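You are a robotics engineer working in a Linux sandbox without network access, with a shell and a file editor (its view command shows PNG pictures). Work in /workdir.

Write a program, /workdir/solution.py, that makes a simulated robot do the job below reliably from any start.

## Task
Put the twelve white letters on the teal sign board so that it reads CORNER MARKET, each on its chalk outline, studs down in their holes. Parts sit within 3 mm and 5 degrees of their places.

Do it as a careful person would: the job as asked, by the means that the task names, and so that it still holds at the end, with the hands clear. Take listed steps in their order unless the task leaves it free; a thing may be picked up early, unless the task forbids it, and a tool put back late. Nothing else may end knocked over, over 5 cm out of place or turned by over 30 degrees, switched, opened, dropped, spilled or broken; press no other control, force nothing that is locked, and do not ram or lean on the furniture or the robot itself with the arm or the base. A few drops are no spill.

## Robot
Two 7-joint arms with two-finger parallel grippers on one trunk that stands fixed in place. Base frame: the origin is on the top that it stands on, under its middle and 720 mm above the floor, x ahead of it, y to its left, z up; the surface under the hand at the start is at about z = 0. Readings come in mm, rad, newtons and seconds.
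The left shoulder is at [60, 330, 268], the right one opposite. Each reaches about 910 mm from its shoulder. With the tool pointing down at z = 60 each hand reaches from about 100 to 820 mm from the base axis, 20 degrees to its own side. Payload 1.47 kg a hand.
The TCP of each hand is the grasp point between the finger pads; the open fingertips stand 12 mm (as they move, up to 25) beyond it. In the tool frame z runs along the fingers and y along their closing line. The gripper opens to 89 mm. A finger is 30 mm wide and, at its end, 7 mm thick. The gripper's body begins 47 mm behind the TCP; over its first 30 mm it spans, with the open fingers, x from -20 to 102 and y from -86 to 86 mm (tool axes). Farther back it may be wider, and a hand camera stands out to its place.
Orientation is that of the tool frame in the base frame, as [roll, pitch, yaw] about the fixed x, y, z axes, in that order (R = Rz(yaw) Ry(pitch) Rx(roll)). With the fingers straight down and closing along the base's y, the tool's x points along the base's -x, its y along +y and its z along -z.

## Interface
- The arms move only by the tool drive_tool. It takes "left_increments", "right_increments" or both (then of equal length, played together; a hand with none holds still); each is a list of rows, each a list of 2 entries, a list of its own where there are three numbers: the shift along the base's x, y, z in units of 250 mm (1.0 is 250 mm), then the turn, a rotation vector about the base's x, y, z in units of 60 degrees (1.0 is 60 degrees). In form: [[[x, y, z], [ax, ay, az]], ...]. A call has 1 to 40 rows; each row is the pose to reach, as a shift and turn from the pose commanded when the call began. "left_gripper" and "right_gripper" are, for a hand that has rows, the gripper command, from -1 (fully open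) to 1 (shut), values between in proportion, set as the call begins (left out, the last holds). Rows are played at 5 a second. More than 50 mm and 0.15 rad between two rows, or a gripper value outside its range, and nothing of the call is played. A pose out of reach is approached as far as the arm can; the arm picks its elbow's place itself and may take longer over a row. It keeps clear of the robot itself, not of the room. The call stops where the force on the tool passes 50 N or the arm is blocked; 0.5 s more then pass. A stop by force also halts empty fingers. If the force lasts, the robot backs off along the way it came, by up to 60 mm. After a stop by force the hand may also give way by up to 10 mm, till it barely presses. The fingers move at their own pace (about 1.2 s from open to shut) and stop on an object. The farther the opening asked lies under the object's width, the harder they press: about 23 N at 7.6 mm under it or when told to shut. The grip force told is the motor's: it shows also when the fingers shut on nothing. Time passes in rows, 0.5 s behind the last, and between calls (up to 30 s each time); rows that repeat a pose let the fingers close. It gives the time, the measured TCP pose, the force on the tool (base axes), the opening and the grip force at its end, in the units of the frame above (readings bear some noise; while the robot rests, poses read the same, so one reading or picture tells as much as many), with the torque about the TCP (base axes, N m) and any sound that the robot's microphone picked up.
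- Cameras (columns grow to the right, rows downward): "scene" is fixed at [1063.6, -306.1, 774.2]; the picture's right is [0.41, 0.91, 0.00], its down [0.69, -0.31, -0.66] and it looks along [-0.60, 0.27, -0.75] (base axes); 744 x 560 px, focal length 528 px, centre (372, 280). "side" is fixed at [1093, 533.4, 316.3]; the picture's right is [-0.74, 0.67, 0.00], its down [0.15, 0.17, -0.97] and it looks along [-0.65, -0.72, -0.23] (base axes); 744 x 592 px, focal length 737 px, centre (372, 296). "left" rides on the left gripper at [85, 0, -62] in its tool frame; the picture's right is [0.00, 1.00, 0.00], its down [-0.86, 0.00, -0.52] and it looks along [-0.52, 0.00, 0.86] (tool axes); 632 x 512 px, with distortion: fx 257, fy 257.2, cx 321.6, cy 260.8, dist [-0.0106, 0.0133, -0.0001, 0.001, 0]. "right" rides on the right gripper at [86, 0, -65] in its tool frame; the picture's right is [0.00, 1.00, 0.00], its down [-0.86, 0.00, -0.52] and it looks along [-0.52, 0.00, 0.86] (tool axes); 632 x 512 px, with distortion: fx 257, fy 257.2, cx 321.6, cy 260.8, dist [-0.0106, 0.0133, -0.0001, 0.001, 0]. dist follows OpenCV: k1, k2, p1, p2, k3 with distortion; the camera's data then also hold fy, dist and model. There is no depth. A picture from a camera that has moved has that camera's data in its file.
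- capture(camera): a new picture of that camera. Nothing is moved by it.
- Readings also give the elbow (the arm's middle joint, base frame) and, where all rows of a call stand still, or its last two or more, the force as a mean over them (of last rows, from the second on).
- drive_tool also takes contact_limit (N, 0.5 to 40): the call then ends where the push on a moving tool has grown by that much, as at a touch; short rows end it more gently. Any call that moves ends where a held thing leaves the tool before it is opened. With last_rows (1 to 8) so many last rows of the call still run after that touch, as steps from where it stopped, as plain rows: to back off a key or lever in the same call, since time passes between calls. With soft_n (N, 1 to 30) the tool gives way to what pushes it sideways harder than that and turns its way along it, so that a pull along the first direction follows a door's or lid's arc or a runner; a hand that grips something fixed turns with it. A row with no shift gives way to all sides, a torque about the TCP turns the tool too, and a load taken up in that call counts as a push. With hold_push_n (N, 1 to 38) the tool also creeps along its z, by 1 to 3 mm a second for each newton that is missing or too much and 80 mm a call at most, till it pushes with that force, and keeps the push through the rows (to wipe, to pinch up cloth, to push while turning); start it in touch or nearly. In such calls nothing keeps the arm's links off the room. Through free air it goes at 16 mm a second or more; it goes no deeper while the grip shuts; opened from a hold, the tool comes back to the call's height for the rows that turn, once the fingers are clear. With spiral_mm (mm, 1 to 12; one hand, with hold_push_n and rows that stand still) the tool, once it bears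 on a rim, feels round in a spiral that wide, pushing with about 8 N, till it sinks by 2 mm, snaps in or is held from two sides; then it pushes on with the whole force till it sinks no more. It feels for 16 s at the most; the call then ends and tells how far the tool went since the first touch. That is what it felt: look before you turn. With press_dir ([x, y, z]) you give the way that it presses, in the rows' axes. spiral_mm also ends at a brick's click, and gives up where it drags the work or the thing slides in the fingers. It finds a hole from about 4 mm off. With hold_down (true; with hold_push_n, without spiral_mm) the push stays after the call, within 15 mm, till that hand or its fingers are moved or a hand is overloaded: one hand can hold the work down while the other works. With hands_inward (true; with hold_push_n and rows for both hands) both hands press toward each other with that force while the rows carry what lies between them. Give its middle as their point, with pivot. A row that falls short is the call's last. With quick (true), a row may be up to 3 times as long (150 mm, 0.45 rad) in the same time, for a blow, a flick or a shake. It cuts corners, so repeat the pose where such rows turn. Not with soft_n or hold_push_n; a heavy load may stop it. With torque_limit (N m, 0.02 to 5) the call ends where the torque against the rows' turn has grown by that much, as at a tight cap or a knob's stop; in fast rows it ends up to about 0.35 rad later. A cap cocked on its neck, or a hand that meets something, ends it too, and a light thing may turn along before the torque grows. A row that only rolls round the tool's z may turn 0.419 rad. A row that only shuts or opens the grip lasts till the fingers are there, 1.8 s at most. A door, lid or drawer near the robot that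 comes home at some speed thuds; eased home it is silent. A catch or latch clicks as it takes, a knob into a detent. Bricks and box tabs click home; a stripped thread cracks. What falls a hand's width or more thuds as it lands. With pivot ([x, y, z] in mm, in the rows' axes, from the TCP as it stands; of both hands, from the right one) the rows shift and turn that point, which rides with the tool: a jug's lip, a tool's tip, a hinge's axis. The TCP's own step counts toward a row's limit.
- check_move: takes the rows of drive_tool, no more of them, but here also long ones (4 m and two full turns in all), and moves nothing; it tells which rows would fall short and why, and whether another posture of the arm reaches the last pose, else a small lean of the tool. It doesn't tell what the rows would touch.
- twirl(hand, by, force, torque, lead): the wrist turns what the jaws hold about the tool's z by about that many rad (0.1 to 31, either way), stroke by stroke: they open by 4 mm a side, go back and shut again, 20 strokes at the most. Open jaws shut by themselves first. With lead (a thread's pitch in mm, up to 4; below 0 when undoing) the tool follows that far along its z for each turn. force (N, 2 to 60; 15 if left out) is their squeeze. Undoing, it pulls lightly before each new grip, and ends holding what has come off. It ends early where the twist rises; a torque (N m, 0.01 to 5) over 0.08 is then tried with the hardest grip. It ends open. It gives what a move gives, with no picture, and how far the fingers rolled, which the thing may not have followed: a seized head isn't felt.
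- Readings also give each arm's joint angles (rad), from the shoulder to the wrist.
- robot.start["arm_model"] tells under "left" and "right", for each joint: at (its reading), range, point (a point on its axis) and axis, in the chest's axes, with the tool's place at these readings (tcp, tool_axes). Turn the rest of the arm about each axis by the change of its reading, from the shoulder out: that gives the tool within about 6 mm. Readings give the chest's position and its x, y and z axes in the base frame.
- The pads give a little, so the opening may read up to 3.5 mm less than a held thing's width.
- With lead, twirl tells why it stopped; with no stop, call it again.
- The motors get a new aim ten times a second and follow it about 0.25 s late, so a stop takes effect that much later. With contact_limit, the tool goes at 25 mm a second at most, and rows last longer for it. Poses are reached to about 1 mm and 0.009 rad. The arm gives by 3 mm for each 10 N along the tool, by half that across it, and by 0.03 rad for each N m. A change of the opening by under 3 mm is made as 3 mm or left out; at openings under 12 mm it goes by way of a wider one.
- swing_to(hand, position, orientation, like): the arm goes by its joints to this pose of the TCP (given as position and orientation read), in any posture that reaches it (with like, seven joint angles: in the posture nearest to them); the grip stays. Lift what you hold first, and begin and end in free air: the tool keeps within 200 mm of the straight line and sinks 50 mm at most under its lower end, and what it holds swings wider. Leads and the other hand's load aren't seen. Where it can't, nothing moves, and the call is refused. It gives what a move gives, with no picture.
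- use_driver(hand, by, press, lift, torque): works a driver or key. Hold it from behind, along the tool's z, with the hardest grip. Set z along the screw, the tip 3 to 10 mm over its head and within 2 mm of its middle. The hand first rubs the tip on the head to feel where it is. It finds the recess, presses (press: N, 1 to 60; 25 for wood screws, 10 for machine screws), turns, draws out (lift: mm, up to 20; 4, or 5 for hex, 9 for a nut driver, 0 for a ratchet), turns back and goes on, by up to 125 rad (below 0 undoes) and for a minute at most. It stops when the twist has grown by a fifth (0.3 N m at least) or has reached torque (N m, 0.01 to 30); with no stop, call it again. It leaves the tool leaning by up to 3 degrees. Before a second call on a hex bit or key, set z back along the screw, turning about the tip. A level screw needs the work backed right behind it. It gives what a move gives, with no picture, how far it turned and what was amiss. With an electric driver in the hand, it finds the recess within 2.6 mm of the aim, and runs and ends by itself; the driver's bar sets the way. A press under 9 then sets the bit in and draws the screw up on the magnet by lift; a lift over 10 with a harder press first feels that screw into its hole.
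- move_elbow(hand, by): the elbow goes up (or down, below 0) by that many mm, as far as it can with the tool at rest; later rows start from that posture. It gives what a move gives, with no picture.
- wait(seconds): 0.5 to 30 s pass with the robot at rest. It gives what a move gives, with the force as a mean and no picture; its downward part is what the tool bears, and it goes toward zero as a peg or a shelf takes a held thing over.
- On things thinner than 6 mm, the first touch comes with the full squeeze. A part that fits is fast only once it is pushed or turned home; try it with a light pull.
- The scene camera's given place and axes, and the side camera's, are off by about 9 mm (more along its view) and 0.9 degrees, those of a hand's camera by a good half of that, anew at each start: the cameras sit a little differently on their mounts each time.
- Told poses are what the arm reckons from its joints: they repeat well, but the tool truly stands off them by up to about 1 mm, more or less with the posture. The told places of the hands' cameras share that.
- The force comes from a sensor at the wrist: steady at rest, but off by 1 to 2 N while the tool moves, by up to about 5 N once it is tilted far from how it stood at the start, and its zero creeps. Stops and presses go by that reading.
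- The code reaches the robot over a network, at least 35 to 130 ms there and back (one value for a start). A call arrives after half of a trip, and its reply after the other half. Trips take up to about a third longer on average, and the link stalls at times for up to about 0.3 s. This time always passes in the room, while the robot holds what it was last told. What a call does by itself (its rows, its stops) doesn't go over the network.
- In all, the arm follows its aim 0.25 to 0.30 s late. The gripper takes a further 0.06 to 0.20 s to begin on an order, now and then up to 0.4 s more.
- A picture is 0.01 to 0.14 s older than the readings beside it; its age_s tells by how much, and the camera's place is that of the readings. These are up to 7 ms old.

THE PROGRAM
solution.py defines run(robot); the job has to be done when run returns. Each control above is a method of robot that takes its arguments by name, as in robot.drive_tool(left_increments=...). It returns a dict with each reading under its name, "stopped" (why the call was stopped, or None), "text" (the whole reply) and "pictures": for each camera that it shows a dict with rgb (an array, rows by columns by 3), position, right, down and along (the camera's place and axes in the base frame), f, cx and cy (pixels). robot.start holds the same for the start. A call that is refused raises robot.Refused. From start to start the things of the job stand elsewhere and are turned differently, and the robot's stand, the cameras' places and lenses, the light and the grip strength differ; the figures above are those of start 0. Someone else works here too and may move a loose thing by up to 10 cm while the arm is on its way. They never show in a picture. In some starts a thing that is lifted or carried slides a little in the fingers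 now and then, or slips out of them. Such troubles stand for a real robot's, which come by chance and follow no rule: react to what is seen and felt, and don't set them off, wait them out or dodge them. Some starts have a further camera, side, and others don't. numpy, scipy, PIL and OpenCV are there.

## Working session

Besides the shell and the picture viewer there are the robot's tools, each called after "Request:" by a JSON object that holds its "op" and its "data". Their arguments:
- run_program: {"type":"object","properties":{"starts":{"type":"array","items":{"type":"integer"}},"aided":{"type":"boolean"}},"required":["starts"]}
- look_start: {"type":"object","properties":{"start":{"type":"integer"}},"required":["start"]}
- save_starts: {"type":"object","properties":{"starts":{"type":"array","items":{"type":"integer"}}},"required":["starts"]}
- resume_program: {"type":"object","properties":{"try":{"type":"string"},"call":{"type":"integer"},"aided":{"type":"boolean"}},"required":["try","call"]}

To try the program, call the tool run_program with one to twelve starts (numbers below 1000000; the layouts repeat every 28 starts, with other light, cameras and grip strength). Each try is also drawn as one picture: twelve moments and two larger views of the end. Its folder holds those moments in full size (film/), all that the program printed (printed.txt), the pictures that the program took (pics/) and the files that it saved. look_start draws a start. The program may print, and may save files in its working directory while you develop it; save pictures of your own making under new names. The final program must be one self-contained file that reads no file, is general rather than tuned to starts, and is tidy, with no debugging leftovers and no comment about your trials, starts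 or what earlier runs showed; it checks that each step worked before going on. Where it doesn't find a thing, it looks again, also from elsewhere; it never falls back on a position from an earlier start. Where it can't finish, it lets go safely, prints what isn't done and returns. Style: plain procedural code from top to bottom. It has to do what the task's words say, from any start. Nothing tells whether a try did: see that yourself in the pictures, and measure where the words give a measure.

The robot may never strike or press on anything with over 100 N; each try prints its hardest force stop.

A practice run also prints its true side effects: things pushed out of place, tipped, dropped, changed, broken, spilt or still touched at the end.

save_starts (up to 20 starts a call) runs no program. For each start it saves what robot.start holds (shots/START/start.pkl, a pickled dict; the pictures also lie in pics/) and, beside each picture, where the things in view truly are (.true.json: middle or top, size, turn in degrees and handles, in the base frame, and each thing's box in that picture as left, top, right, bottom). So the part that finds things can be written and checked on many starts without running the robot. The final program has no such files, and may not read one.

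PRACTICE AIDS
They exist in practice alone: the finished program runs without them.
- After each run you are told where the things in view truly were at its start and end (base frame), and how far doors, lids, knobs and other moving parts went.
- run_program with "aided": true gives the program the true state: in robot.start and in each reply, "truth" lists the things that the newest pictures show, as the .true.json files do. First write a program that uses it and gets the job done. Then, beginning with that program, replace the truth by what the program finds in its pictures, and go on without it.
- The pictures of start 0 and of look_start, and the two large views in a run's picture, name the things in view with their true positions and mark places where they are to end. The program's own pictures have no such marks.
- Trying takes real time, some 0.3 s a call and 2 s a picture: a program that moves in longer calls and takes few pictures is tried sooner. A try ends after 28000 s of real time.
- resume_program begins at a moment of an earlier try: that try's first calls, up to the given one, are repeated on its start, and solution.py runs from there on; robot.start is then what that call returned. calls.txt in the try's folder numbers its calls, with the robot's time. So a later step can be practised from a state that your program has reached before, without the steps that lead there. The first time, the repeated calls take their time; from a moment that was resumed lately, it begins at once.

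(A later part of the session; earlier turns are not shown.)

```bash
cd /workdir; cat src/p4* src/p5*
```

```text
# ---------------------------------------------------------------- pictures and the board

def make_view(picture, hand, tool, opening):
    """A picture freed of lens distortion, with its camera's told pose."""
    lens = np.array([[picture["f"], 0, picture["cx"]], [0, picture.get("fy", picture["f"]), picture["cy"]], [0, 0, 1]])
    height, width = picture["rgb"].shape[:2]
    maps = cv2.initUndistortRectifyMap(lens, np.array(picture.get("dist", np.zeros(5)), float), None, lens,
                                       (width, height), cv2.CV_32FC1)
    rgb = cv2.remap(picture["rgb"].astype(np.float32), *maps, cv2.INTER_CUBIC, borderMode=cv2.BORDER_REPLICATE)
    axes = Rotation.from_matrix(np.array([picture["right"], picture["down"], picture["along"]]).T).as_matrix()
    told = frame(axes, picture["position"])
    inside = (maps[0] > 2) & (maps[0] < width - 3) & (maps[1] > 2) & (maps[1] < height - 3)
    return SimpleNamespace(rgb=rgb.clip(0, 255), inside=inside, focal=lens[[0, 1], [0, 1]], centre=lens[:2, 2],
                           told=told, pose=told, hand=hand, tool=tool, opening=opening)


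def project(view, points, pose=None):
    pose = view.pose if pose is None else pose
    seen = (points - pose[:3, 3]) @ pose[:3, :3]
    return seen[..., :2] / np.maximum(seen[..., 2:], 1.0) * view.focal + view.centre


def rays(view, pixels):
    flat = (pixels - view.centre) / view.focal
    return np.concatenate([flat, np.ones(flat.shape[:-1] + (1,))], -1) @ view.pose[:3, :3].T


def on_level(view, pixels, height):
    """Where the pixels' rays meet a level plane."""
    ray, eye = rays(view, pixels), view.pose[:3, 3]
    return eye + ray * ((height - eye[2]) / np.minimum(ray[..., 2:], -1e-3))


def sample(image, pixels):
    """Bilinear samples of a picture at pixel positions of any shape; zero outside it."""
    flat = pixels.reshape(-1, 2).astype(np.float32).clip(-9, 9999)
    padded = np.zeros((len(flat) // 256 + 1, 256, 2), np.float32)
    padded.reshape(-1, 2)[:len(flat)] = flat
    values = cv2.remap(image, padded, None, cv2.INTER_LINEAR)
    return values.reshape((-1,) + image.shape[2:])[:len(flat)].reshape(pixels.shape[:-1] + image.shape[2:])


def blur(image, sigma):
    return cv2.GaussianBlur(image.astype(np.float32), (0, 0), sigma)


def teal(view):
    soft = blur(view.rgb, 1.5) + 4
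    return (soft[..., 1] > 1.15 * soft[..., 0]) & (soft[..., 2] > 1.05 * soft[..., 0]) & (soft[..., 1] > 35)


def dark_spots(view):
    """The pixel centres of hole-like spots on teal ground."""
    green = blur(view.rgb[..., 1], 0.6)
    ground = cv2.medianBlur(view.rgb[..., 1].astype(np.uint8), 25).astype(np.float32)
    around = blur(teal(view), 7)
    count, _, stats, centres = cv2.connectedComponentsWithStats((green < 0.68 * ground).astype(np.uint8))
    spots = []
    for (_, _, width, height, area), centre in zip(stats[1:], centres[1:]):
        if 5 <= area <= 260 and area > 0.55 * width * height and sample(around, centre) > 0.3:
            for _ in range(3):
                near = centre + grid(*[np.arange(-10, 10.1, 0.5)] * 2)
                near = near[norm((near - centre) / (np.array([width, height]) / 2 + 1.5)) < 1]
                shade = sample(green, near) / (sample(ground, centre) + 1)
                weight = np.clip(0.8 - shade, 0, 0.25) + 1e-6
                centre = weight @ near / weight.sum()
            spots.append(centre)
    return np.array(spots).reshape(-1, 2)


def match_holes(view):
    """Pairs of pixel positions and board holes in a picture, or None where the pattern isn't seen."""
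    pixels = view.spots[:40]
    if len(pixels) < 10:
        return None
    seen = on_level(view, pixels, BOARD_HEIGHT) @ [1, 1j, 0]
    holes = HOLES @ [1, 1j, 0]
    first, second = np.nonzero(np.abs(holes[:, None] - holes) > 70)
    best, best_count = None, 9
    for a, b in np.argwhere(np.triu(np.abs(np.abs(seen[:, None] - seen) - 170) < 90))[::5]:
        factor = (holes[second] - holes[first]) / (seen[b] - seen[a])
        likely = np.abs(np.abs(factor) - 1) < 0.12
        moved = holes[first[likely], None] + factor[likely, None] * (seen - seen[a])
        gaps = np.abs(moved[..., None] - holes)
        counts = (gaps.min(2) < 2.5).sum(1)
        if len(counts) and counts.max() > best_count:
            best, best_count = gaps[counts.argmax()], counts.max()
    if best is None or best_count < 0.7 * min(len(pixels), len(HOLES)):
        return None
    found = best.min(1) < 3.5
    return pixels[found], HOLES[best.argmin(1)[found]]


def rough_board(view, pixels, holes):
    """The board's pose from one picture's holes, as far as the camera's pose is right."""
    seen, model = on_level(view, pixels, BOARD_HEIGHT), holes
    spin = np.angle(np.sum(((seen - seen.mean(0)) @ [1, 1j, 0]) * ((model - model.mean(0)) @ [1, -1j, 0])))
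    return frame(turn(spin * UP), seen.mean(0) - turn(spin * UP) @ model.mean(0))


def adjust(sightings):
    """The board's pose and the error of a camera's mount, from (view, pixels, holes) of several pictures."""
    board = rough_board(*sightings[0])
    leeway = np.r_[[15] * 3, [0.03] * 3, 50, 50, 0.5, 0.001, 0.001, 0.5,
                   np.tile([0.4] * 3 + [0.0012] * 3, len(sightings))]

    def misfit(x):
        poses = nudge((x * leeway).reshape(-1, 6))
        errors = [project(view, apply(board @ poses[1], holes), view.told @ poses[0] @ own) - pixels
                  for (view, pixels, holes), own in zip(sightings, poses[2:])]
        return np.r_[np.concatenate(errors).ravel() / 0.2, x]

    fit = least_squares(misfit, least_squares(misfit, 0 * leeway).x, loss="soft_l1")
    poses = nudge((fit.x * leeway).reshape(-1, 6))
    return board @ poses[1], poses[0], 0.2 * np.median(np.abs(fit.fun[:-len(leeway)]))


def follow_board(cell, view):
    """Shift the board's pose to where a close picture shows its holes, since it has a little play in the jig."""
    holes = apply(cell.boards[view.hand], HOLES)
    seen = on_level(view, view.spots, holes[0, 2])
    offsets = seen[:, None] - holes
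    weights = (norm(offsets) < 2.5) * unit(view.pose[:3, 3] - holes)[:, 2] ** 6
    drift = np.tensordot(weights, offsets, 2) / (weights.sum() + 0.08) * (1, 1, 0)
    cell.boards = {hand: shift(drift) @ board for hand, board in cell.boards.items()}


def capture(cell, hand):
    picture = cell.robot.capture(camera=hand)["pictures"][hand]
    view = make_view(picture, hand, tool_pose(cell, hand), opening_of(cell, hand))
    view.pose, view.spots = view.told @ cell.mount[hand], dark_spots(view)
    return prepare(view, cell.neutral[hand]) if hand in cell.neutral else view


def viewpoints(target, direction, distance, rolls):
    """Tool poses whose camera sees a point, clear of the fingers, when looking from the given direction."""
    sight = unit(np.array([-0.19, 0, 0.98]))
    rotation = onto(-UP, -unit(direction)) @ turn(np.outer(rolls, UP)) @ np.diag([-1.0, 1, -1]) @ onto(sight, UP)
    return frame(rotation, target - rotation @ (sight * distance + CAMERA_PLACE))


def look(cell, hand, target, directions, distance, room, rolls=np.arange(8) * np.pi / 4):
    """A picture of a point from the first of the directions that the hand can reach, or None."""
    for direction in directions:
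        poses = viewpoints(target, direction, distance, rolls)
        joints, cost = postures(cell, hand, poses, room)
        cost[hand_gap(poses, opening_of(cell, hand), room) < 30] = np.inf
        for i in np.argsort(cost)[:3]:
            if np.isfinite(cost[i]) and travel(cell, hand, poses[i], joints[i], room):
                return capture(cell, hand)
    return None


def slanted(tilt, bearing):
    return np.array([np.sin(tilt) * np.cos(bearing), np.sin(tilt) * np.sin(bearing), np.cos(tilt)])



# ---------------------------------------------------------------- fitting a letter's shape to pictures

def chroma(rgb):
    """How warm each pixel is; where red is overexposed, it is judged by green."""
    soft = blur(rgb, 0.7) + 3
    red = np.where(soft[..., 0] > 252, np.maximum(soft[..., 0], 1.09 * soft[..., 1]), soft[..., 0])
    return np.log(red / soft[..., 2])


def uncovered(view):
    """The pixels that neither the hand nor the robot's fixed parts cover."""
    mask = view.inside.astype(np.uint8)
    solids = [apply(view.tool, box_skin(box, 20.0)) for box in hand_boxes(view.opening)[:11]]
    for a, b, radius in FIXED_PARTS:
        ball = radius * unit(box_skin(np.array([-np.ones(3), np.ones(3)]), 0.5))
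        solids += [centre + ball for centre in np.linspace(a, b, int(3 * norm(np.subtract(a, b)) / radius))]
    for points in solids:
        points = points[(points - view.pose[:3, 3]) @ view.pose[:3, 2] > 10]
        if len(points):
            cv2.fillConvexPoly(mask, cv2.convexHull(project(view, points).astype(np.int32)), 0)
    return cv2.erode(mask, disc(4))


def prepare(view, neutral):
    """Replace a view's colours by layers for finding edges, and by what each pixel seems to show."""
    warmth, soft = chroma(view.rgb) - neutral, blur(view.rgb, 0.6)
    level = np.percentile(soft[:300, :, 1], 80)
    white = np.clip((0.2 - warmth) / 0.12, 0, 1) * np.clip((warmth + 0.3) / 0.15, 0, 1)
    white *= np.clip(soft[..., 1] / level / 0.1 - 2, 0, 1)
    warm = soft[..., 0] - np.exp(neutral) * soft[..., 2]
    view.layers = np.dstack([soft[..., 1] / level, 1.5 * warm / level, white, view.inside]).astype(np.float32)
    kinds = np.dstack([np.ones_like(white), white, np.abs(warmth - 0.3) < 0.18, np.abs(warmth - 0.2) > 0.5])
    view.kinds = (255 * kinds * uncovered(view)[..., None]).astype(np.uint8)
    view.colour_weight, view.rgb = 1.0, None
    return view


def spans(eye, ray, boxes):
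    """Where lines from the eye enter and leave boxes."""
    ray = np.where(np.abs(ray) < 1e-6, 1e-6, ray)[..., None, :]
    low, high = (boxes[:, 0] - eye[..., None, :]) / ray, (boxes[:, 1] - eye[..., None, :]) / ray
    first, last = np.minimum(low, high), np.maximum(low, high)
    return (np.maximum(np.maximum(first[..., 0], first[..., 1]), np.maximum(first[..., 2], 0)),
            np.minimum(np.minimum(last[..., 0], last[..., 1]), last[..., 2]))


def behind_boxes(pose, boxes, eye, points):
    """Whether boxes, given in a frame, hide the points."""
    eye, points = apply(inverse(pose), eye[None])[0], apply(inverse(pose), points)
    first, last = spans(eye, unit(points - eye), boxes)
    return (np.minimum(last, norm(points - eye)[..., None] - 1) > first).any(-1)


def pierced(name, eye, points, beyond=-0.6):
    """Whether the lines from the eye to the points, all in a letter's frame, pass through its body."""
    ray = unit(points - eye)
    first, last = spans(eye, ray, np.array([[(-26.5, -28, 0), (26.5, 28, THICK)]]))
    last = np.minimum(last, norm(points - eye)[..., None] + beyond)
    steps = first + (last - first) * np.linspace(0, 1, 9)
    pixels = (eye[..., None, :2] + 40) * 4 + steps[..., None] * (ray[..., None, :2] * 4)
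    return (sample(shape(name).depth, pixels) > 0.35).any(-1) & (last > first)[..., 0]


def hidden(view, points, board, letters):
    """Whether the hand, the jig or other letters hide the points in a view."""
    eye = view.pose[:3, 3]
    covered = behind_boxes(view.tool, hand_boxes(view.opening)[:11], eye, points) | behind_boxes(board, JIG, eye, points)
    for letter in letters:
        if norm(letter.pose[:3, 3] - points.reshape(-1, 3)[0]) < 130:
            back = inverse(letter.pose)
            covered |= pierced(letter.name, apply(back, eye[None])[0], apply(back, points))
    return covered


@lru_cache(None)
def edges(name, spacing):
    """Points on a letter's edges, with each edge's direction and the normals of the two faces that meet in it."""
    parts = []
    for ring in shape(name).rings:
        points, direction = along_ring(ring, spacing, 1.0)
        if len(ring) > 15:
            points, direction = (part[::max(1, round(spacing / 4))] for part in (points, direction))
        for z, side in ((0, -1), (THICK, 1)):
            parts.append((at_height(points, z), at_height(direction, 0), outward(direction),
                          np.tile(side * UP, (len(points), 1))))
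        before, after = outward(unit(ring - np.roll(ring, 1, 0))), outward(unit(np.roll(ring, -1, 0) - ring))
        sharp = np.sum(before * after, 1) < 0.8
        for i, z in enumerate(np.linspace(2, THICK - 2, round(15 / spacing))):
            keep = sharp | (i % 3 == 1)
            parts.append((at_height(ring[keep], z), np.tile(UP, (keep.sum(), 1)), before[keep], after[keep]))
    return [np.concatenate(part) for part in zip(*parts)]


def seen_edges(name, poses, view, spacing, board, letters):
    """Per pose and edge point: whether it shows, whether the letter lies on each side of it, and how sure it is."""
    points, direction, first, second = edges(name, spacing)
    eye = apply(inverse(poses), view.pose[None, :3, 3])
    ray = unit(points - eye)
    facing = [-np.sum(ray * normal, -1) for normal in (first, second)]
    sharp = np.sum(first * second, -1) < 0.8
    shows = np.where(sharp, np.maximum(*facing) > 0.08, facing[0] * facing[1] < 0)
    world = apply(poses, points)
    shows &= ~pierced(name, eye, points) & (sample(view.layers, project(view, world))[..., 3] > 0.99)
    shows[shows] = ~hidden(view, world[shows], board, letters) if shows.any() else []
    aside = 1.5 * unit(np.cross(direction, ray))
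    lit = [(poses[:, 2, :3] @ normal.T) * (cosine > 0.1) for normal, cosine in zip((first, second), facing)]
    return SimpleNamespace(shows=shows, sides=[pierced(name, eye, points + s * aside, 200) for s in (-1, 1)],
                           sure=np.clip(0.35 + np.maximum(*lit), 0.35, 1))


def search_edges(name, poses, view, seen, spacing, reach):
    """For the edge points that show: how far off the picture's edge lies, how clear it is, and the pose's effect."""
    points, direction = edges(name, spacing)[:2]
    which, index = np.nonzero(seen.shows)
    world = apply(poses, points)[which, index]
    sight = world - view.pose[:3, 3]
    aside = unit(np.cross((direction @ np.swapaxes(poses[:, :3, :3], 1, 2))[which, index], sight))
    pixels = project(view, world)
    across = project(view, world + aside) - pixels
    step = max(0.6, reach / 6) / np.clip(np.median(norm(across)), 1, 1.6) if len(which) else 1
    offsets = np.arange(-np.ceil(reach / step) - 2, np.ceil(reach / step) + 2.1) * step
    values = sample(view.layers, pixels[:, None] + offsets[:, None] * across[:, None])
    change = values[:, 2:, :2] - values[:, :-2, :2]
    slope = np.hypot(change[..., 0], change[..., 1]) / min(1, 2 * step / 2.5)
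    left, peak, right = slope[:, :-2], slope[:, 1:-1], slope[:, 2:]
    offset = offsets[2:-2] + step * np.clip((right - left) / np.maximum(4 * peak - 2 * left - 2 * right, 1e-6), -0.5, 0.5)
    clear = peak ** 2 / (peak ** 2 + 0.09 ** 2) * (peak >= np.maximum(left, right))
    for side, white in zip(seen.sides, (values[:, :-4, 2], values[:, 4:, 2])):
        clear *= 1 - view.colour_weight * np.where(side[which, index, None], 0.7 - 0.7 * white, 0.4 * white)
    best = np.argmax(clear * np.exp(-2 * (offset / reach) ** 2), 1)
    offset, clear = (np.take_along_axis(part, best[:, None], 1)[:, 0] for part in (offset, clear))
    lever = world - apply(poses, shape(name).middle[None])[which, 0]
    return which, offset, clear, seen.sure[which, index], np.c_[aside, np.cross(lever, aside)]


def fit_edges(name, poses, views, reaches, spacing, board, letters=()):
    """Move poses of a letter till its edges lie on those in the pictures; returns them with their scores."""
    stiffness = np.diag([1.0] * 3 + [500.0] * 3) * 0.3
    for turn_no, reach in enumerate(reaches):
        if turn_no % 4 == 0:
            seen = [seen_edges(name, poses, view, spacing, board, letters) for view in views]
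        found = [search_edges(name, poses, view, known, spacing, reach) for view, known in zip(views, seen)]
        which, offset, clear, sure, effect = (np.concatenate(part) for part in zip(*found))
        member = (which == np.arange(len(poses))[:, None]).astype(np.float32)
        rest = offset
        for _ in range(3):
            weight = member * (clear * sure / (1 + (3 * rest / reach) ** 2))
            normal = (weight @ (effect[:, :, None] * effect[:, None]).reshape(-1, 36)).reshape(-1, 6, 6) + stiffness
            change = np.linalg.solve(normal, (weight @ (effect * offset[:, None]))[..., None])[..., 0]
            rest = offset - np.sum(effect * change[which], 1)
        centres = shift(apply(poses, shape(name).middle[None])[:, 0])
        poses = centres @ nudge(change) @ inverse(centres) @ poses
    support = clear * np.exp(-(rest / max(0.8, reach / 2.5)) ** 2)
    return poses, member @ (support - 0.35 * sure) * spacing / len(views), member @ (support * sure) / (member @ sure + 1)
```

```bash
cd /workdir; cat src/p6* src/p7*
```

```text
# ---------------------------------------------------------------- finding letters on the table

CELL = 3.0  # the spacing of the plan view
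WINDOW = grid(*[np.arange(-13, 14) * CELL] * 2)
WINDOW = WINDOW[norm(WINDOW) < 42]
TABLE = np.stack(np.meshgrid(np.arange(-60, 1030, CELL), np.arange(-420, 421, CELL), indexing="ij"), -1)
SHOWN, WHITE, WOOD, OTHER = range(4)  # the layers of a view's kinds


@lru_cache(None)
def plan_views(name):
    """A letter in attitudes all over the sphere, and for each what it should show from above."""
    form, count = shape(name), 140
    heights, spin = np.linspace(1, -1, count), np.arange(count) * 2.39996
    ups = np.c_[np.sqrt(1 - heights[:, None] ** 2) * np.c_[np.cos(spin), np.sin(spin)], heights]
    ups = np.r_[rests(name)[:, 2, :3], ups]
    attitudes, patterns = frame(onto(ups, UP)) @ shift((0, 0, -THICK / 2)), []
    for attitude in attitudes:
        points = apply(attitude, form.body)
        order = np.argsort(points[:, 2])
        columns, rows = np.round(points[order, :2] / 1.5 + 32).astype(int).T
        lit = np.zeros((65, 65), np.float32)
        lit[rows, columns] = 1 + np.clip(1.6 * form.normals[order] @ attitude[2, :3], 0, 1)
        body = blur(lit > 0, 1.0)
        pattern = np.dstack([body, blur(np.maximum(lit - 1, 0), 1.0), np.clip(blur(body, 2.5) - body, 0, 1)])
        patterns.append(sample(pattern, WINDOW / 1.5 + 32))
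    return attitudes, np.array(patterns)


def agreement(views, points, kind):
    """The share of the views, among those that show the points, in which they look like a kind of thing."""
    total = sum(sample(view.kinds, project(view, points)) / 255 for view in views)
    return total[..., kind] / (total[..., SHOWN] + 0.05)


def whiteness(cell, views, places):
    """How surely something white stands at these places of the table."""
    ground = height_at(cell.ground, places)
    return np.max([agreement(views, np.dstack([places, ground + z]), WHITE) for z in np.arange(6, 50, 5.0)], 0) ** 5


def map_table(cell, views):
    """Note where the table is bare, and heap up in the height map whatever else lies on it."""
    points = np.dstack([TABLE, np.full(TABLE.shape[:2], 4.0)])
    beside_jig = height_at(cell.ground, TABLE) < cell.board[2, 3] - 20
    cell.bare = beside_jig & (agreement(views, points, WOOD) > 0.5)
    heap = (beside_jig & (agreement(views, points, OTHER) > 0.7)).astype(np.uint8)
    heap = cv2.morphologyEx(heap, cv2.MORPH_OPEN, disc(3))
    heap |= cv2.dilate(heap, disc(30)) & (agreement(views, points, SHOWN) < 0.5)
    heap = cv2.morphologyEx(heap, cv2.MORPH_CLOSE, disc(7))
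    heights = np.minimum(0.9 * CELL * cv2.distanceTransform(heap, cv2.DIST_L2, 5) + 6 * heap, 100)
    cells = grid(*[np.arange(size) for size in MAP_SIZE]).reshape(MAP_SIZE + (2,)) + MAP_ORIGIN
    cell.clutter = np.maximum(sample(heights, (cells - TABLE[0, 0])[..., ::-1] / CELL), cell.ground)


def views_of(views, point, count):
    """The views that show a point best, from directions that differ."""
    around = point + 25 * grid((-1, 0, 1), (-1, 0, 1), (0,))
    worth = np.array([(sample(view.kinds, project(view, around))[:, SHOWN].mean() / 255) ** 3 for view in views])
    sights = np.array([view.pose[:3, 3] - point for view in views])
    worth *= (200 / norm(sights)) ** 2 * (unit(sights)[:, 2] > 0.6)
    chosen = []
    while len(chosen) < count and worth.max() > 0.08:
        chosen.append(worth.argmax())
        worth *= np.clip(norm(unit(sights) - unit(sights[chosen[-1]])) / 0.5, 0, 1)
    return [views[i] for i in chosen]


def stud_contrast(cell, name, pose, views, letters):
    """How plainly the studs that should show at this pose do show, from -1 to 1 for each."""
    total = 0.0
    for view in views:
        axis = np.array([(x, y, z) for x, y in STUDS[name] for z in (-4, -6, -8)])
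        points, eye = apply(pose, axis), view.pose[:3, 3]
        shows = ~pierced(name, apply(inverse(pose), eye[None])[0], axis) & ~hidden(view, points, cell.board, letters)
        aside = unit(np.cross(pose[:3, 2] + 1e-3, points - eye))
        values = sample(view.layers, project(view, points[:, None] + np.linspace(-4, 4, 9)[:, None] * aside[:, None]))
        shows &= values[..., 3].min(1) > 0.99
        colours = values[..., :2] - values[:, :1, :2]
        blends = colours[:, None, -1:] * np.linspace(0, 1, 12)[:, None]
        total += np.clip(norm(colours[:, 2:7, None] - blends).min(2).max(1) / 0.06 - 1.3, -1, 1) @ shows
    return total / 3 / len(views)


def rest_gap(cell, name, poses, sink=STUD_LENGTH):
    """How far a letter floats over the table or the jig; studs may sink into the racks and the board, which have holes."""
    body, pins = (apply(poses, points) for points in (shape(name).body[::7], shape(name).pins[::3]))
    under = height_at(cell.firm, pins)
    gaps = np.c_[body[..., 2] - height_at(cell.firm, body), pins[..., 2] - under + sink * (under > cell.board[2, 3] - 2)]
    return np.percentile(gaps, 0.3, axis=1)


def guesses(cell, views, spot):
    """Likely poses of each letter near a spot, from how the place looks from above."""
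    half = 22
    places = spot + grid(*[np.arange(-half, half + 1) * CELL] * 2).reshape(2 * half + 1, -1, 2)
    plan = (whiteness(cell, views, places) * unexplained(cell, places)).astype(np.float32).T
    shifts = grid(*[np.arange(-21, 22, 3.5)] * 2)
    shifts = shifts[norm(shifts) < 22]
    spins = turn(np.outer(np.arange(30) * np.pi / 15, UP))
    patches = sample(plan, ((WINDOW @ np.swapaxes(spins[:, :2, :2], 1, 2))[:, None] + shifts[:, None]) / CELL + half)
    found = {}
    for name in OUTLINES:
        attitudes, patterns = plan_views(name)
        body, lit, around = np.moveaxis(patterns, -1, 0)
        scores = patches.reshape(-1, len(WINDOW)) @ (0.5 * (body + lit) - around).T - (0.12 * body + 0.38 * lit).sum(1)
        scores = scores.reshape(len(spins), len(shifts), -1)
        places, scores = scores.argmax(1), scores.max(1)
        scores[:, :len(rests(name)) + 1] += 4
        spin, attitude = np.unravel_index(np.argsort(-scores, None)[:400], scores.shape)
        poses = frame(spins[spin], at_height(spot + shifts[places[spin, attitude]], 0)) @ attitudes[attitude]
        keep = distinct(poses, 16, 0.45)
        poses = poses[keep]
        poses[:, 2, 3] -= rest_gap(cell, name, poses, 0.7 * STUD_LENGTH)
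        found[name] = poses, scores[spin, attitude][keep]
    return found


def distinct(poses, count, angle):
    """The indices of the first poses that differ from all before them."""
    left, chosen = np.ones(len(poses), bool), []
    while left.any() and len(chosen) < count:
        chosen.append(left.argmax())
        distance, turned = apart(poses, poses[chosen[-1]])
        left &= (turned > angle) | (distance > 25 * angle)
    return chosen


def unexplained(cell, places):
    """Whether the places lie clear of the letters known so far and of the robot."""
    free = off_robot(np.concatenate([places, np.full(places.shape[:-1] + (1,), 20.0)], -1)) > 18
    for letter in cell.letters:
        if letter is not cell.held:
            taken = np.zeros((121, 121), np.uint8)
            taken[tuple(np.round(shape(letter.name).skin @ letter.pose[:2, :3].T + 60).astype(int).T[::-1])] = 1
            free &= sample(cv2.dilate(taken, disc(3)), places - letter.pose[:2, 3] + 60) == 0
    return free


def varied(pose, turns, shifts=((0, 0, 0),)):
    """A letter's pose, turned about its body's middle and shifted by each of the given amounts in its own frame."""
    centre = shift((0, 0, THICK / 2))
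    return (pose @ centre @ frame(turn(turns)[:, None], shifts) @ inverse(centre)).reshape(-1, 4, 4)


def judged(cell, name, poses, views, others):
    """Closely fitted poses of a letter, scored by its edges, its studs and how it rests."""
    poses, scores, shares = fit_edges(name, poses, views, (4, 3, 2.5, 2, 2, 1.5), 3.0, cell.board, others)
    gaps = rest_gap(cell, name, poses)
    scores += 20 * np.array([stud_contrast(cell, name, pose, views, others) for pose in poses])
    scores -= 5 * np.clip(-gaps - 3, 0, 8) + 2 * np.clip(gaps - 3, 0, 6)
    return [SimpleNamespace(name=name, pose=pose, score=score, share=share, place=None, failed=[])
            for pose, score, share in zip(poses, scores, shares)]


def polished(cell, name, poses, views, others):
    """The best fits that grow from rough poses of a letter, each also turned over."""
    poses, scores, _ = fit_edges(name, poses, views, (7, 6, 5, 4, 4, 3), 6.0, cell.board, others)
    order = [i for i in np.argsort(-scores) if scores[i] >= scores.max() - 25]
    poses = poses[order][distinct(poses[order], 2, 0.15)]
    poses = np.concatenate([varied(pose, np.pi * np.eye(4)[:, :3]) for pose in poses])
    return judged(cell, name, poses[distinct(poses, 8, 0.15)], views, others)


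def refit(cell, letter, views, others):
    """A letter fitted anew, from its pose and from poses near it."""
    tilts = 0.3 * np.array([(0, 0, 0), (1, 0, 0), (-1, 0, 0), (0, 1, 0), (0, -1, 0)])
    poses = varied(letter.pose, tilts, [(0, 0, 0), (0, 0, 5), (0, 0, -5)])
    return max(polished(cell, letter.name, poses, views, others), key=lambda fit: fit.score)


def recognise(cell, views, spot):
    """The letter that explains best what the views show at a spot, or None."""
    views = views_of(views, np.r_[spot, 20], 4)
    if len(views) < 2:
        return None
    found = guesses(cell, views, spot)
    least = 0.6 * max(scores.max() for _, scores in found.values())
    fits = [fit for name, (poses, scores) in found.items() if scores.max() > least
            for fit in polished(cell, name, poses[scores > least], views, cell.letters)]
    if not fits:
        return None
    best = max(fits, key=lambda fit: fit.score)
    return max(best, refit(cell, best, views, cell.letters), key=lambda fit: fit.score)


def is_sure(letter):
    return letter is not None and letter.score > 35 and letter.share > 0.36


def white_spots(cell, plan):
    """Where the plan view shows something white of a letter's size that no known letter explains; likeliest first."""
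    plan = (plan * unexplained(cell, TABLE)).astype(np.float32)
    mass, around = (cv2.filter2D(plan, -1, disc(radius).astype(np.float32)) * CELL ** 2 for radius in (9, 19))
    worth, spots = np.where(mass > 200, np.minimum(mass, 1500) * mass / (around + 1) + 0.05 * mass, 0), []
    while worth.max() > 0:
        spot = TABLE.reshape(-1, 2)[worth.argmax()]
        worth[norm(TABLE - spot) < 45] = 0
        weight = plan * (norm(TABLE - spot) < 33)
        spots.append(np.tensordot(weight, TABLE, 2) / weight.sum())
    return spots


def find_letters(cell, views, region):
    """Add to the known letters those that the views show in a region; returns the white spots that stay in doubt."""
    plan, doubts = whiteness(cell, views, TABLE) * region, []
    while len(cell.letters) < len(PLACES) and len(doubts) < 10:
        spots = [spot for spot in white_spots(cell, plan) if all(norm(spot - doubt) > 12 for doubt in doubts)]
        if not spots:
            break
        letter = recognise(cell, views, spots[0])
        if is_sure(letter):
            cell.letters.append(letter)
        else:
            doubts.append(spots[0])
    return [spot for spot in white_spots(cell, plan) if any(norm(spot - doubt) < 25 for doubt in doubts)]


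# ---------------------------------------------------------------- choosing grips and where to set a letter down

PLAY = 4.0  # the gap between an open finger and the letter
REGRIP = 3.0  # the cost of setting a letter down and taking it anew
BACK_OFF, LIFT = 50.0, 60.0


def contacts(name, axes, pads, side):
    """For each place of a pad: how far out it meets the letter, and the corners of the patch that it touches."""
    form, closing = shape(name), axes[:, 1]
    walls = form.walls[form.wall_normals @ closing * side > 0.2]
    points = at_height(form.flat[::5], THICK * (side > 0)) if closing[2] else walls
    points = (np.r_[points, form.pins[::3]] - (0, 0, THICK / 2)).astype(np.float32)
    across = (points @ (np.eye(3)[:, :2] if closing[2] else np.c_[UP, np.cross(UP, closing)])).T.astype(np.float32)
    x, out, z = (points @ axes * (1, side, 1)).T.astype(np.float32)
    beside, behind = np.abs(x - pads[:, :1]), pads[:, 1:] - z
    outmost = np.where((beside < 16.5) & (behind > -1.5), out, -99).max(1)
    touched = (beside < 13.5) & (behind > 1.5) & (behind < 32) & (out > outmost[:, None] - 0.4)
    touched[:, -len(form.pins[::3]):] = False
    low, high = (sign * np.where(touched, sign * across[:, None], -99).max(2).T for sign in (-1, 1))
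    return outmost, low, high


@lru_cache(None)
def grips(name):
    """The ways to hold a letter: the tool's poses in its frame, the widths, and costs that grow as the hold gets worse."""
    form = shape(name)
    sides = np.roll(form.rings[0], -1, 0) - form.rings[0]
    closings = np.r_[at_height(circle(24)[:12], 0), outward(unit(sides[norm(sides) > 20])), [UP]]
    closings = closings[[i for i in range(len(closings)) if not (np.abs(closings[:i] @ closings[i]) > 0.9995).any()]]
    pads = grid(np.arange(-18, 19, 4.5), np.arange(-10.5, 22, 3.5)).astype(np.float32)
    found = []
    for closing in closings:
        for approach in turn(np.outer(np.arange(24) * np.pi / 12, closing)) @ ((1, 0, 0) if closing[2] else UP):
            axes = np.c_[np.cross(closing, approach), closing, approach]
            (right, low, high), (left, other_low, other_high) = (contacts(name, axes, pads, side) for side in (1, -1))
            width, overlap = right + left, np.minimum(high, other_high) - np.maximum(low, other_low)
            spread = np.minimum(norm(high - low), norm(other_high - other_low))
            depth = pads[:, 1] - ((form.hull - (0, 0, THICK / 2)) @ approach).min()
            good = ((spread > 5) & (depth < 52) & (overlap[:, 0] > 3) & (overlap[:, 1] > -0.15 * width)
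                    & (width > 10) & (width < 88 - 2 * PLAY))
            cost = (np.clip(8 - overlap[:, 1], 0, 20) / 10 + np.clip(12 - overlap[:, 0], 0, 9) / 12
                    + np.clip(22 - spread, 0, 20) / 30 + np.abs(pads[:, 0]) / 60)[good]
            origins = np.c_[pads[good, 0], (right - left)[good] / 2, pads[good, 1] - fingertip(width[good])] @ axes.T
            for rolled in (axes, axes * [-1, -1, 1]):
                found.append((frame(rolled, origins + (0, 0, THICK / 2)), width[good], cost, np.full(len(cost), len(found))))
    return SimpleNamespace(**dict(zip(("poses", "widths", "costs", "kinds"), map(np.concatenate, zip(*found)))))


def lean_of(poses):
    return np.arccos(np.clip(-poses[..., 2, 2], -1, 1))


def crowding(poses, widths, room):
    """The cost of having the hand at these poses, open and shut on such widths: inf where it would touch anything."""
    costs = np.where(lean_of(poses) < 1.2, lean_of(poses) ** 2, np.inf)
    for width in np.unique(np.round(widths / 2) * 2):
        blades, rest = hand_skin(width + 2 * PLAY)
        blades = np.r_[blades, hand_skin(width)[0]]
        checks = (blades[::11], room.tight, 1.8, 0), (rest, room.wide, 6, 14), (blades, room.tight, 1.8, 0), (blades, room.fair, -99, 3)
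        for points, heights, least, ample in checks:
            some = np.nonzero(np.isfinite(costs) & (np.round(widths / 2) * 2 == width))[0]
            points = apply(poses[some].astype(np.float32), points.astype(np.float32))
            gaps = (points[..., 2] - height_at(heights, points)).min(1)
            costs[some] += np.where(gaps < least, np.inf, np.clip(ample - gaps, 0, 8) / 12)
    return costs


@lru_cache(None)
def level_top(height):
    heights = np.full(MAP_SIZE, height, np.float32)
    return SimpleNamespace(tight=heights, fair=heights, wide=heights)


def resting_costs(name, options):
    """The cost of each grip for each of a letter's rests on a bare top."""
    return np.array([crowding(rest @ options.poses, options.widths, level_top(0)) for rest in rests(name)])


@lru_cache(None)
def routes(name):
    """For each rest of a letter: the cost of all that it takes to get it onto the board, and the grip to begin with."""
    options, resting = grips(name), resting_costs(name, grips(name))
    upright = (np.abs(options.poses[:, 1, 1]) > 0.999) & (lean_of(options.poses) < 0.3)
    onward = np.where(upright, crowding(options.poses, options.widths, level_top(0)), np.inf)
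    for _ in range(3):
        totals = REGRIP + resting + options.costs + onward
        ahead = totals.min(1) + rests(name)[:, 2] @ np.r_[shape(name).middle, 1] / 15
        onward = np.minimum(onward, (resting + ahead[:, None]).min(0))
    return SimpleNamespace(resting=resting, ahead=ahead, first=totals.argmin(1))


def place_poses(cell, hand, name):
    """The empty places on the board for a letter, each with the poses that fill it."""
    taken = [letter.place for letter in cell.letters]
    return [(i, cell.boards[hand] @ frame(turn(spin * UP), (x, y, 0))) for i, (wanted, x, y) in enumerate(PLACES)
            if wanted == name and i not in taken for spin in (0, np.pi)[:1 + (name in REVERSIBLE)]]


def fits_in(name, pose, room):
    """Whether nothing lies where a letter's body is to go."""
    points = apply(pose, at_height(shape(name).flat, 0))
    return (height_at(room.tight, points) < points[:, 2] + 4).all()


def reach(cell, hand, poses, room, swivels=(0.0,)):
    """Postures for tool poses from which the hand can also back off and rise, with their costs (inf for none)."""
    joints, costs = postures(cell, hand, poses, room, swivels)
    some = np.nonzero(np.isfinite(costs))[0]
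    if len(some):
        further = np.stack([poses[some] @ shift(-BACK_OFF * UP), shift(LIFT * UP) @ poses[some]])
        others, reached = solve(cell.arms[hand], further, np.stack([joints[some]] * 2))
        near_robot = off_robot(apply(poses[some], hand_skin(66)[1][::3])).min(1) < 12
        costs[some[~(reached & arm_clear(cell.arms[hand], others, room)).all(0) | near_robot]] = np.inf
    return joints, 0.15 * costs


def free_spots(cell, hand, room, near):
    """Spots of bare table that are wide enough to turn a letter over in, and well within the hand's reach."""
    free = (cell.bare & (height_at(room.tight, TABLE) < cell.board[2, 3] - 20)).astype(np.uint8)
    free = cv2.morphologyEx(free, cv2.MORPH_CLOSE, disc(2))
    width = cv2.distanceTransform(np.pad(free, 1), cv2.DIST_L2, 5)[1:-1, 1:-1] * CELL
    distance = norm(TABLE - cell.arms[hand].point[0, :2])
    worth = np.minimum(width, 95) / 40 - np.abs(distance - 480) / 200 - norm(TABLE - near) / 600
    cramped = off_robot(np.dstack([TABLE, np.full(TABLE.shape[:2], 100.0)])) < 200
    worth[(width < 58) | (np.abs(TABLE[..., 1]) > 315) | (distance > 760) | cramped] = -np.inf
    spots, costs = [], []
    while np.isfinite(worth.max()) and len(spots) < 12:
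        spots.append(TABLE.reshape(-1, 2)[worth.argmax()])
        costs.append(2.4 - worth.max())
        worth[norm(TABLE - spots[-1]) < 60] = -np.inf
    return np.array(spots).reshape(-1, 2), np.array(costs)


def stopover(cell, hand, letter, rest, grip, width, room):
    """The best pose on the table for a letter in the given rest, to be set down with this grip and taken up again."""
    options, first = grips(letter.name), routes(letter.name).first[rest]
    spots, costs = free_spots(cell, hand, room, letter.pose[:2, 3])
    spins = turn(np.outer(np.arange(12) * np.pi / 6, UP))
    poses = frame(spins, at_height(spots, cell.boards[hand][2, 3] - BOARD_HEIGHT)[:, None]).reshape(-1, 4, 4)
    poses, costs = poses @ rests(letter.name)[rest], np.repeat(costs, len(spins))
    costs += crowding(poses @ grip, np.full(len(poses), width), room)
    costs += crowding(poses @ options.poses[first], np.full(len(poses), options.widths[first]), room)
    poses, costs = poses[np.isfinite(costs)], costs[np.isfinite(costs)]
    costs += reach(cell, hand, poses @ grip, room)[1]
    costs += np.min([reach(cell, taker, poses @ options.poses[first], room)[1] + 0.5 * (taker != hand) for taker in HANDS], 0)
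    return poses[costs.argmin()] if np.isfinite(costs).any() else None


def best_move(cell, hand, letter, options, costs, resting, room, swivels=None, to_board=True):
    """The cheapest of the grips with a pose to carry the letter to; with swivels, one that can also pick it up."""
    some = np.isfinite(costs)
    goals = [(place, pose) for place, pose in place_poses(cell, hand, letter.name)
             if to_board and fits_in(letter.name, pose, room)]
    onward = np.full((len(goals), len(costs)), np.inf)
    for row, (_, pose) in zip(onward, goals):
        steep = some & (lean_of(options.poses) < 0.83)
        row[steep] = crowding(pose @ options.poses[steep], options.widths[steep], room) + 2 * lean_of(options.poses[steep]) ** 2
    totals = costs + np.r_[onward, resting + routes(letter.name).ahead[:, None]]
    goal, grip = np.unravel_index(np.argsort(totals, None)[:np.isfinite(totals).sum()], totals.shape)
    keep = np.sort(np.unique(goal * 9999 + options.kinds[grip], return_index=True)[1])[:700]
    goal, grip, totals = goal[keep], grip[keep], totals[goal[keep], grip[keep]]
    if swivels:
        distinct_grips, index = np.unique(grip, return_inverse=True)
        totals += reach(cell, hand, letter.pose @ options.poses[distinct_grips], room, swivels)[1][index]
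    direct = np.nonzero((goal < len(goals)) & np.isfinite(totals))[0]
    if len(direct):
        totals[direct] += reach(cell, hand, np.array([goals[i][1] for i in goal[direct]]) @ options.poses[grip[direct]], room)[1]
    for i in np.argsort(totals)[:min(8, np.isfinite(totals).sum())]:
        pose, width = options.poses[grip[i]], options.widths[grip[i]]
        place, target = goals[goal[i]] if goal[i] < len(goals) else (
            None, stopover(cell, hand, letter, goal[i] - len(goals), pose, width, room))
        if target is not None:
            target = target if place is None else inverse(cell.boards[hand]) @ target
            return SimpleNamespace(hand=hand, grip=pose, width=width, place=place, target=target, cost=totals[i],
                                   swivels=swivels)
    return None


def plan_pick(cell, letter, hands):
    """The best way for one of the hands to take a letter, with where it is to go, or None."""
    room, options = obstacles(cell, without=letter), grips(letter.name)
    costs = options.costs + crowding(letter.pose @ options.poses, options.widths, room)
    for grip in letter.failed:
        costs += 0.6 * (apart(options.poses, grip)[1] < 0.4)
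    for swivels in ((0.0,), SWIVELS):
        moves = [best_move(cell, hand, letter, options, costs, routes(letter.name).resting, room, swivels) for hand in hands]
        if any(moves):
            return min(filter(None, moves), key=lambda move: move.cost + 0.4 * (move.hand in cell.parked))
    return None
```

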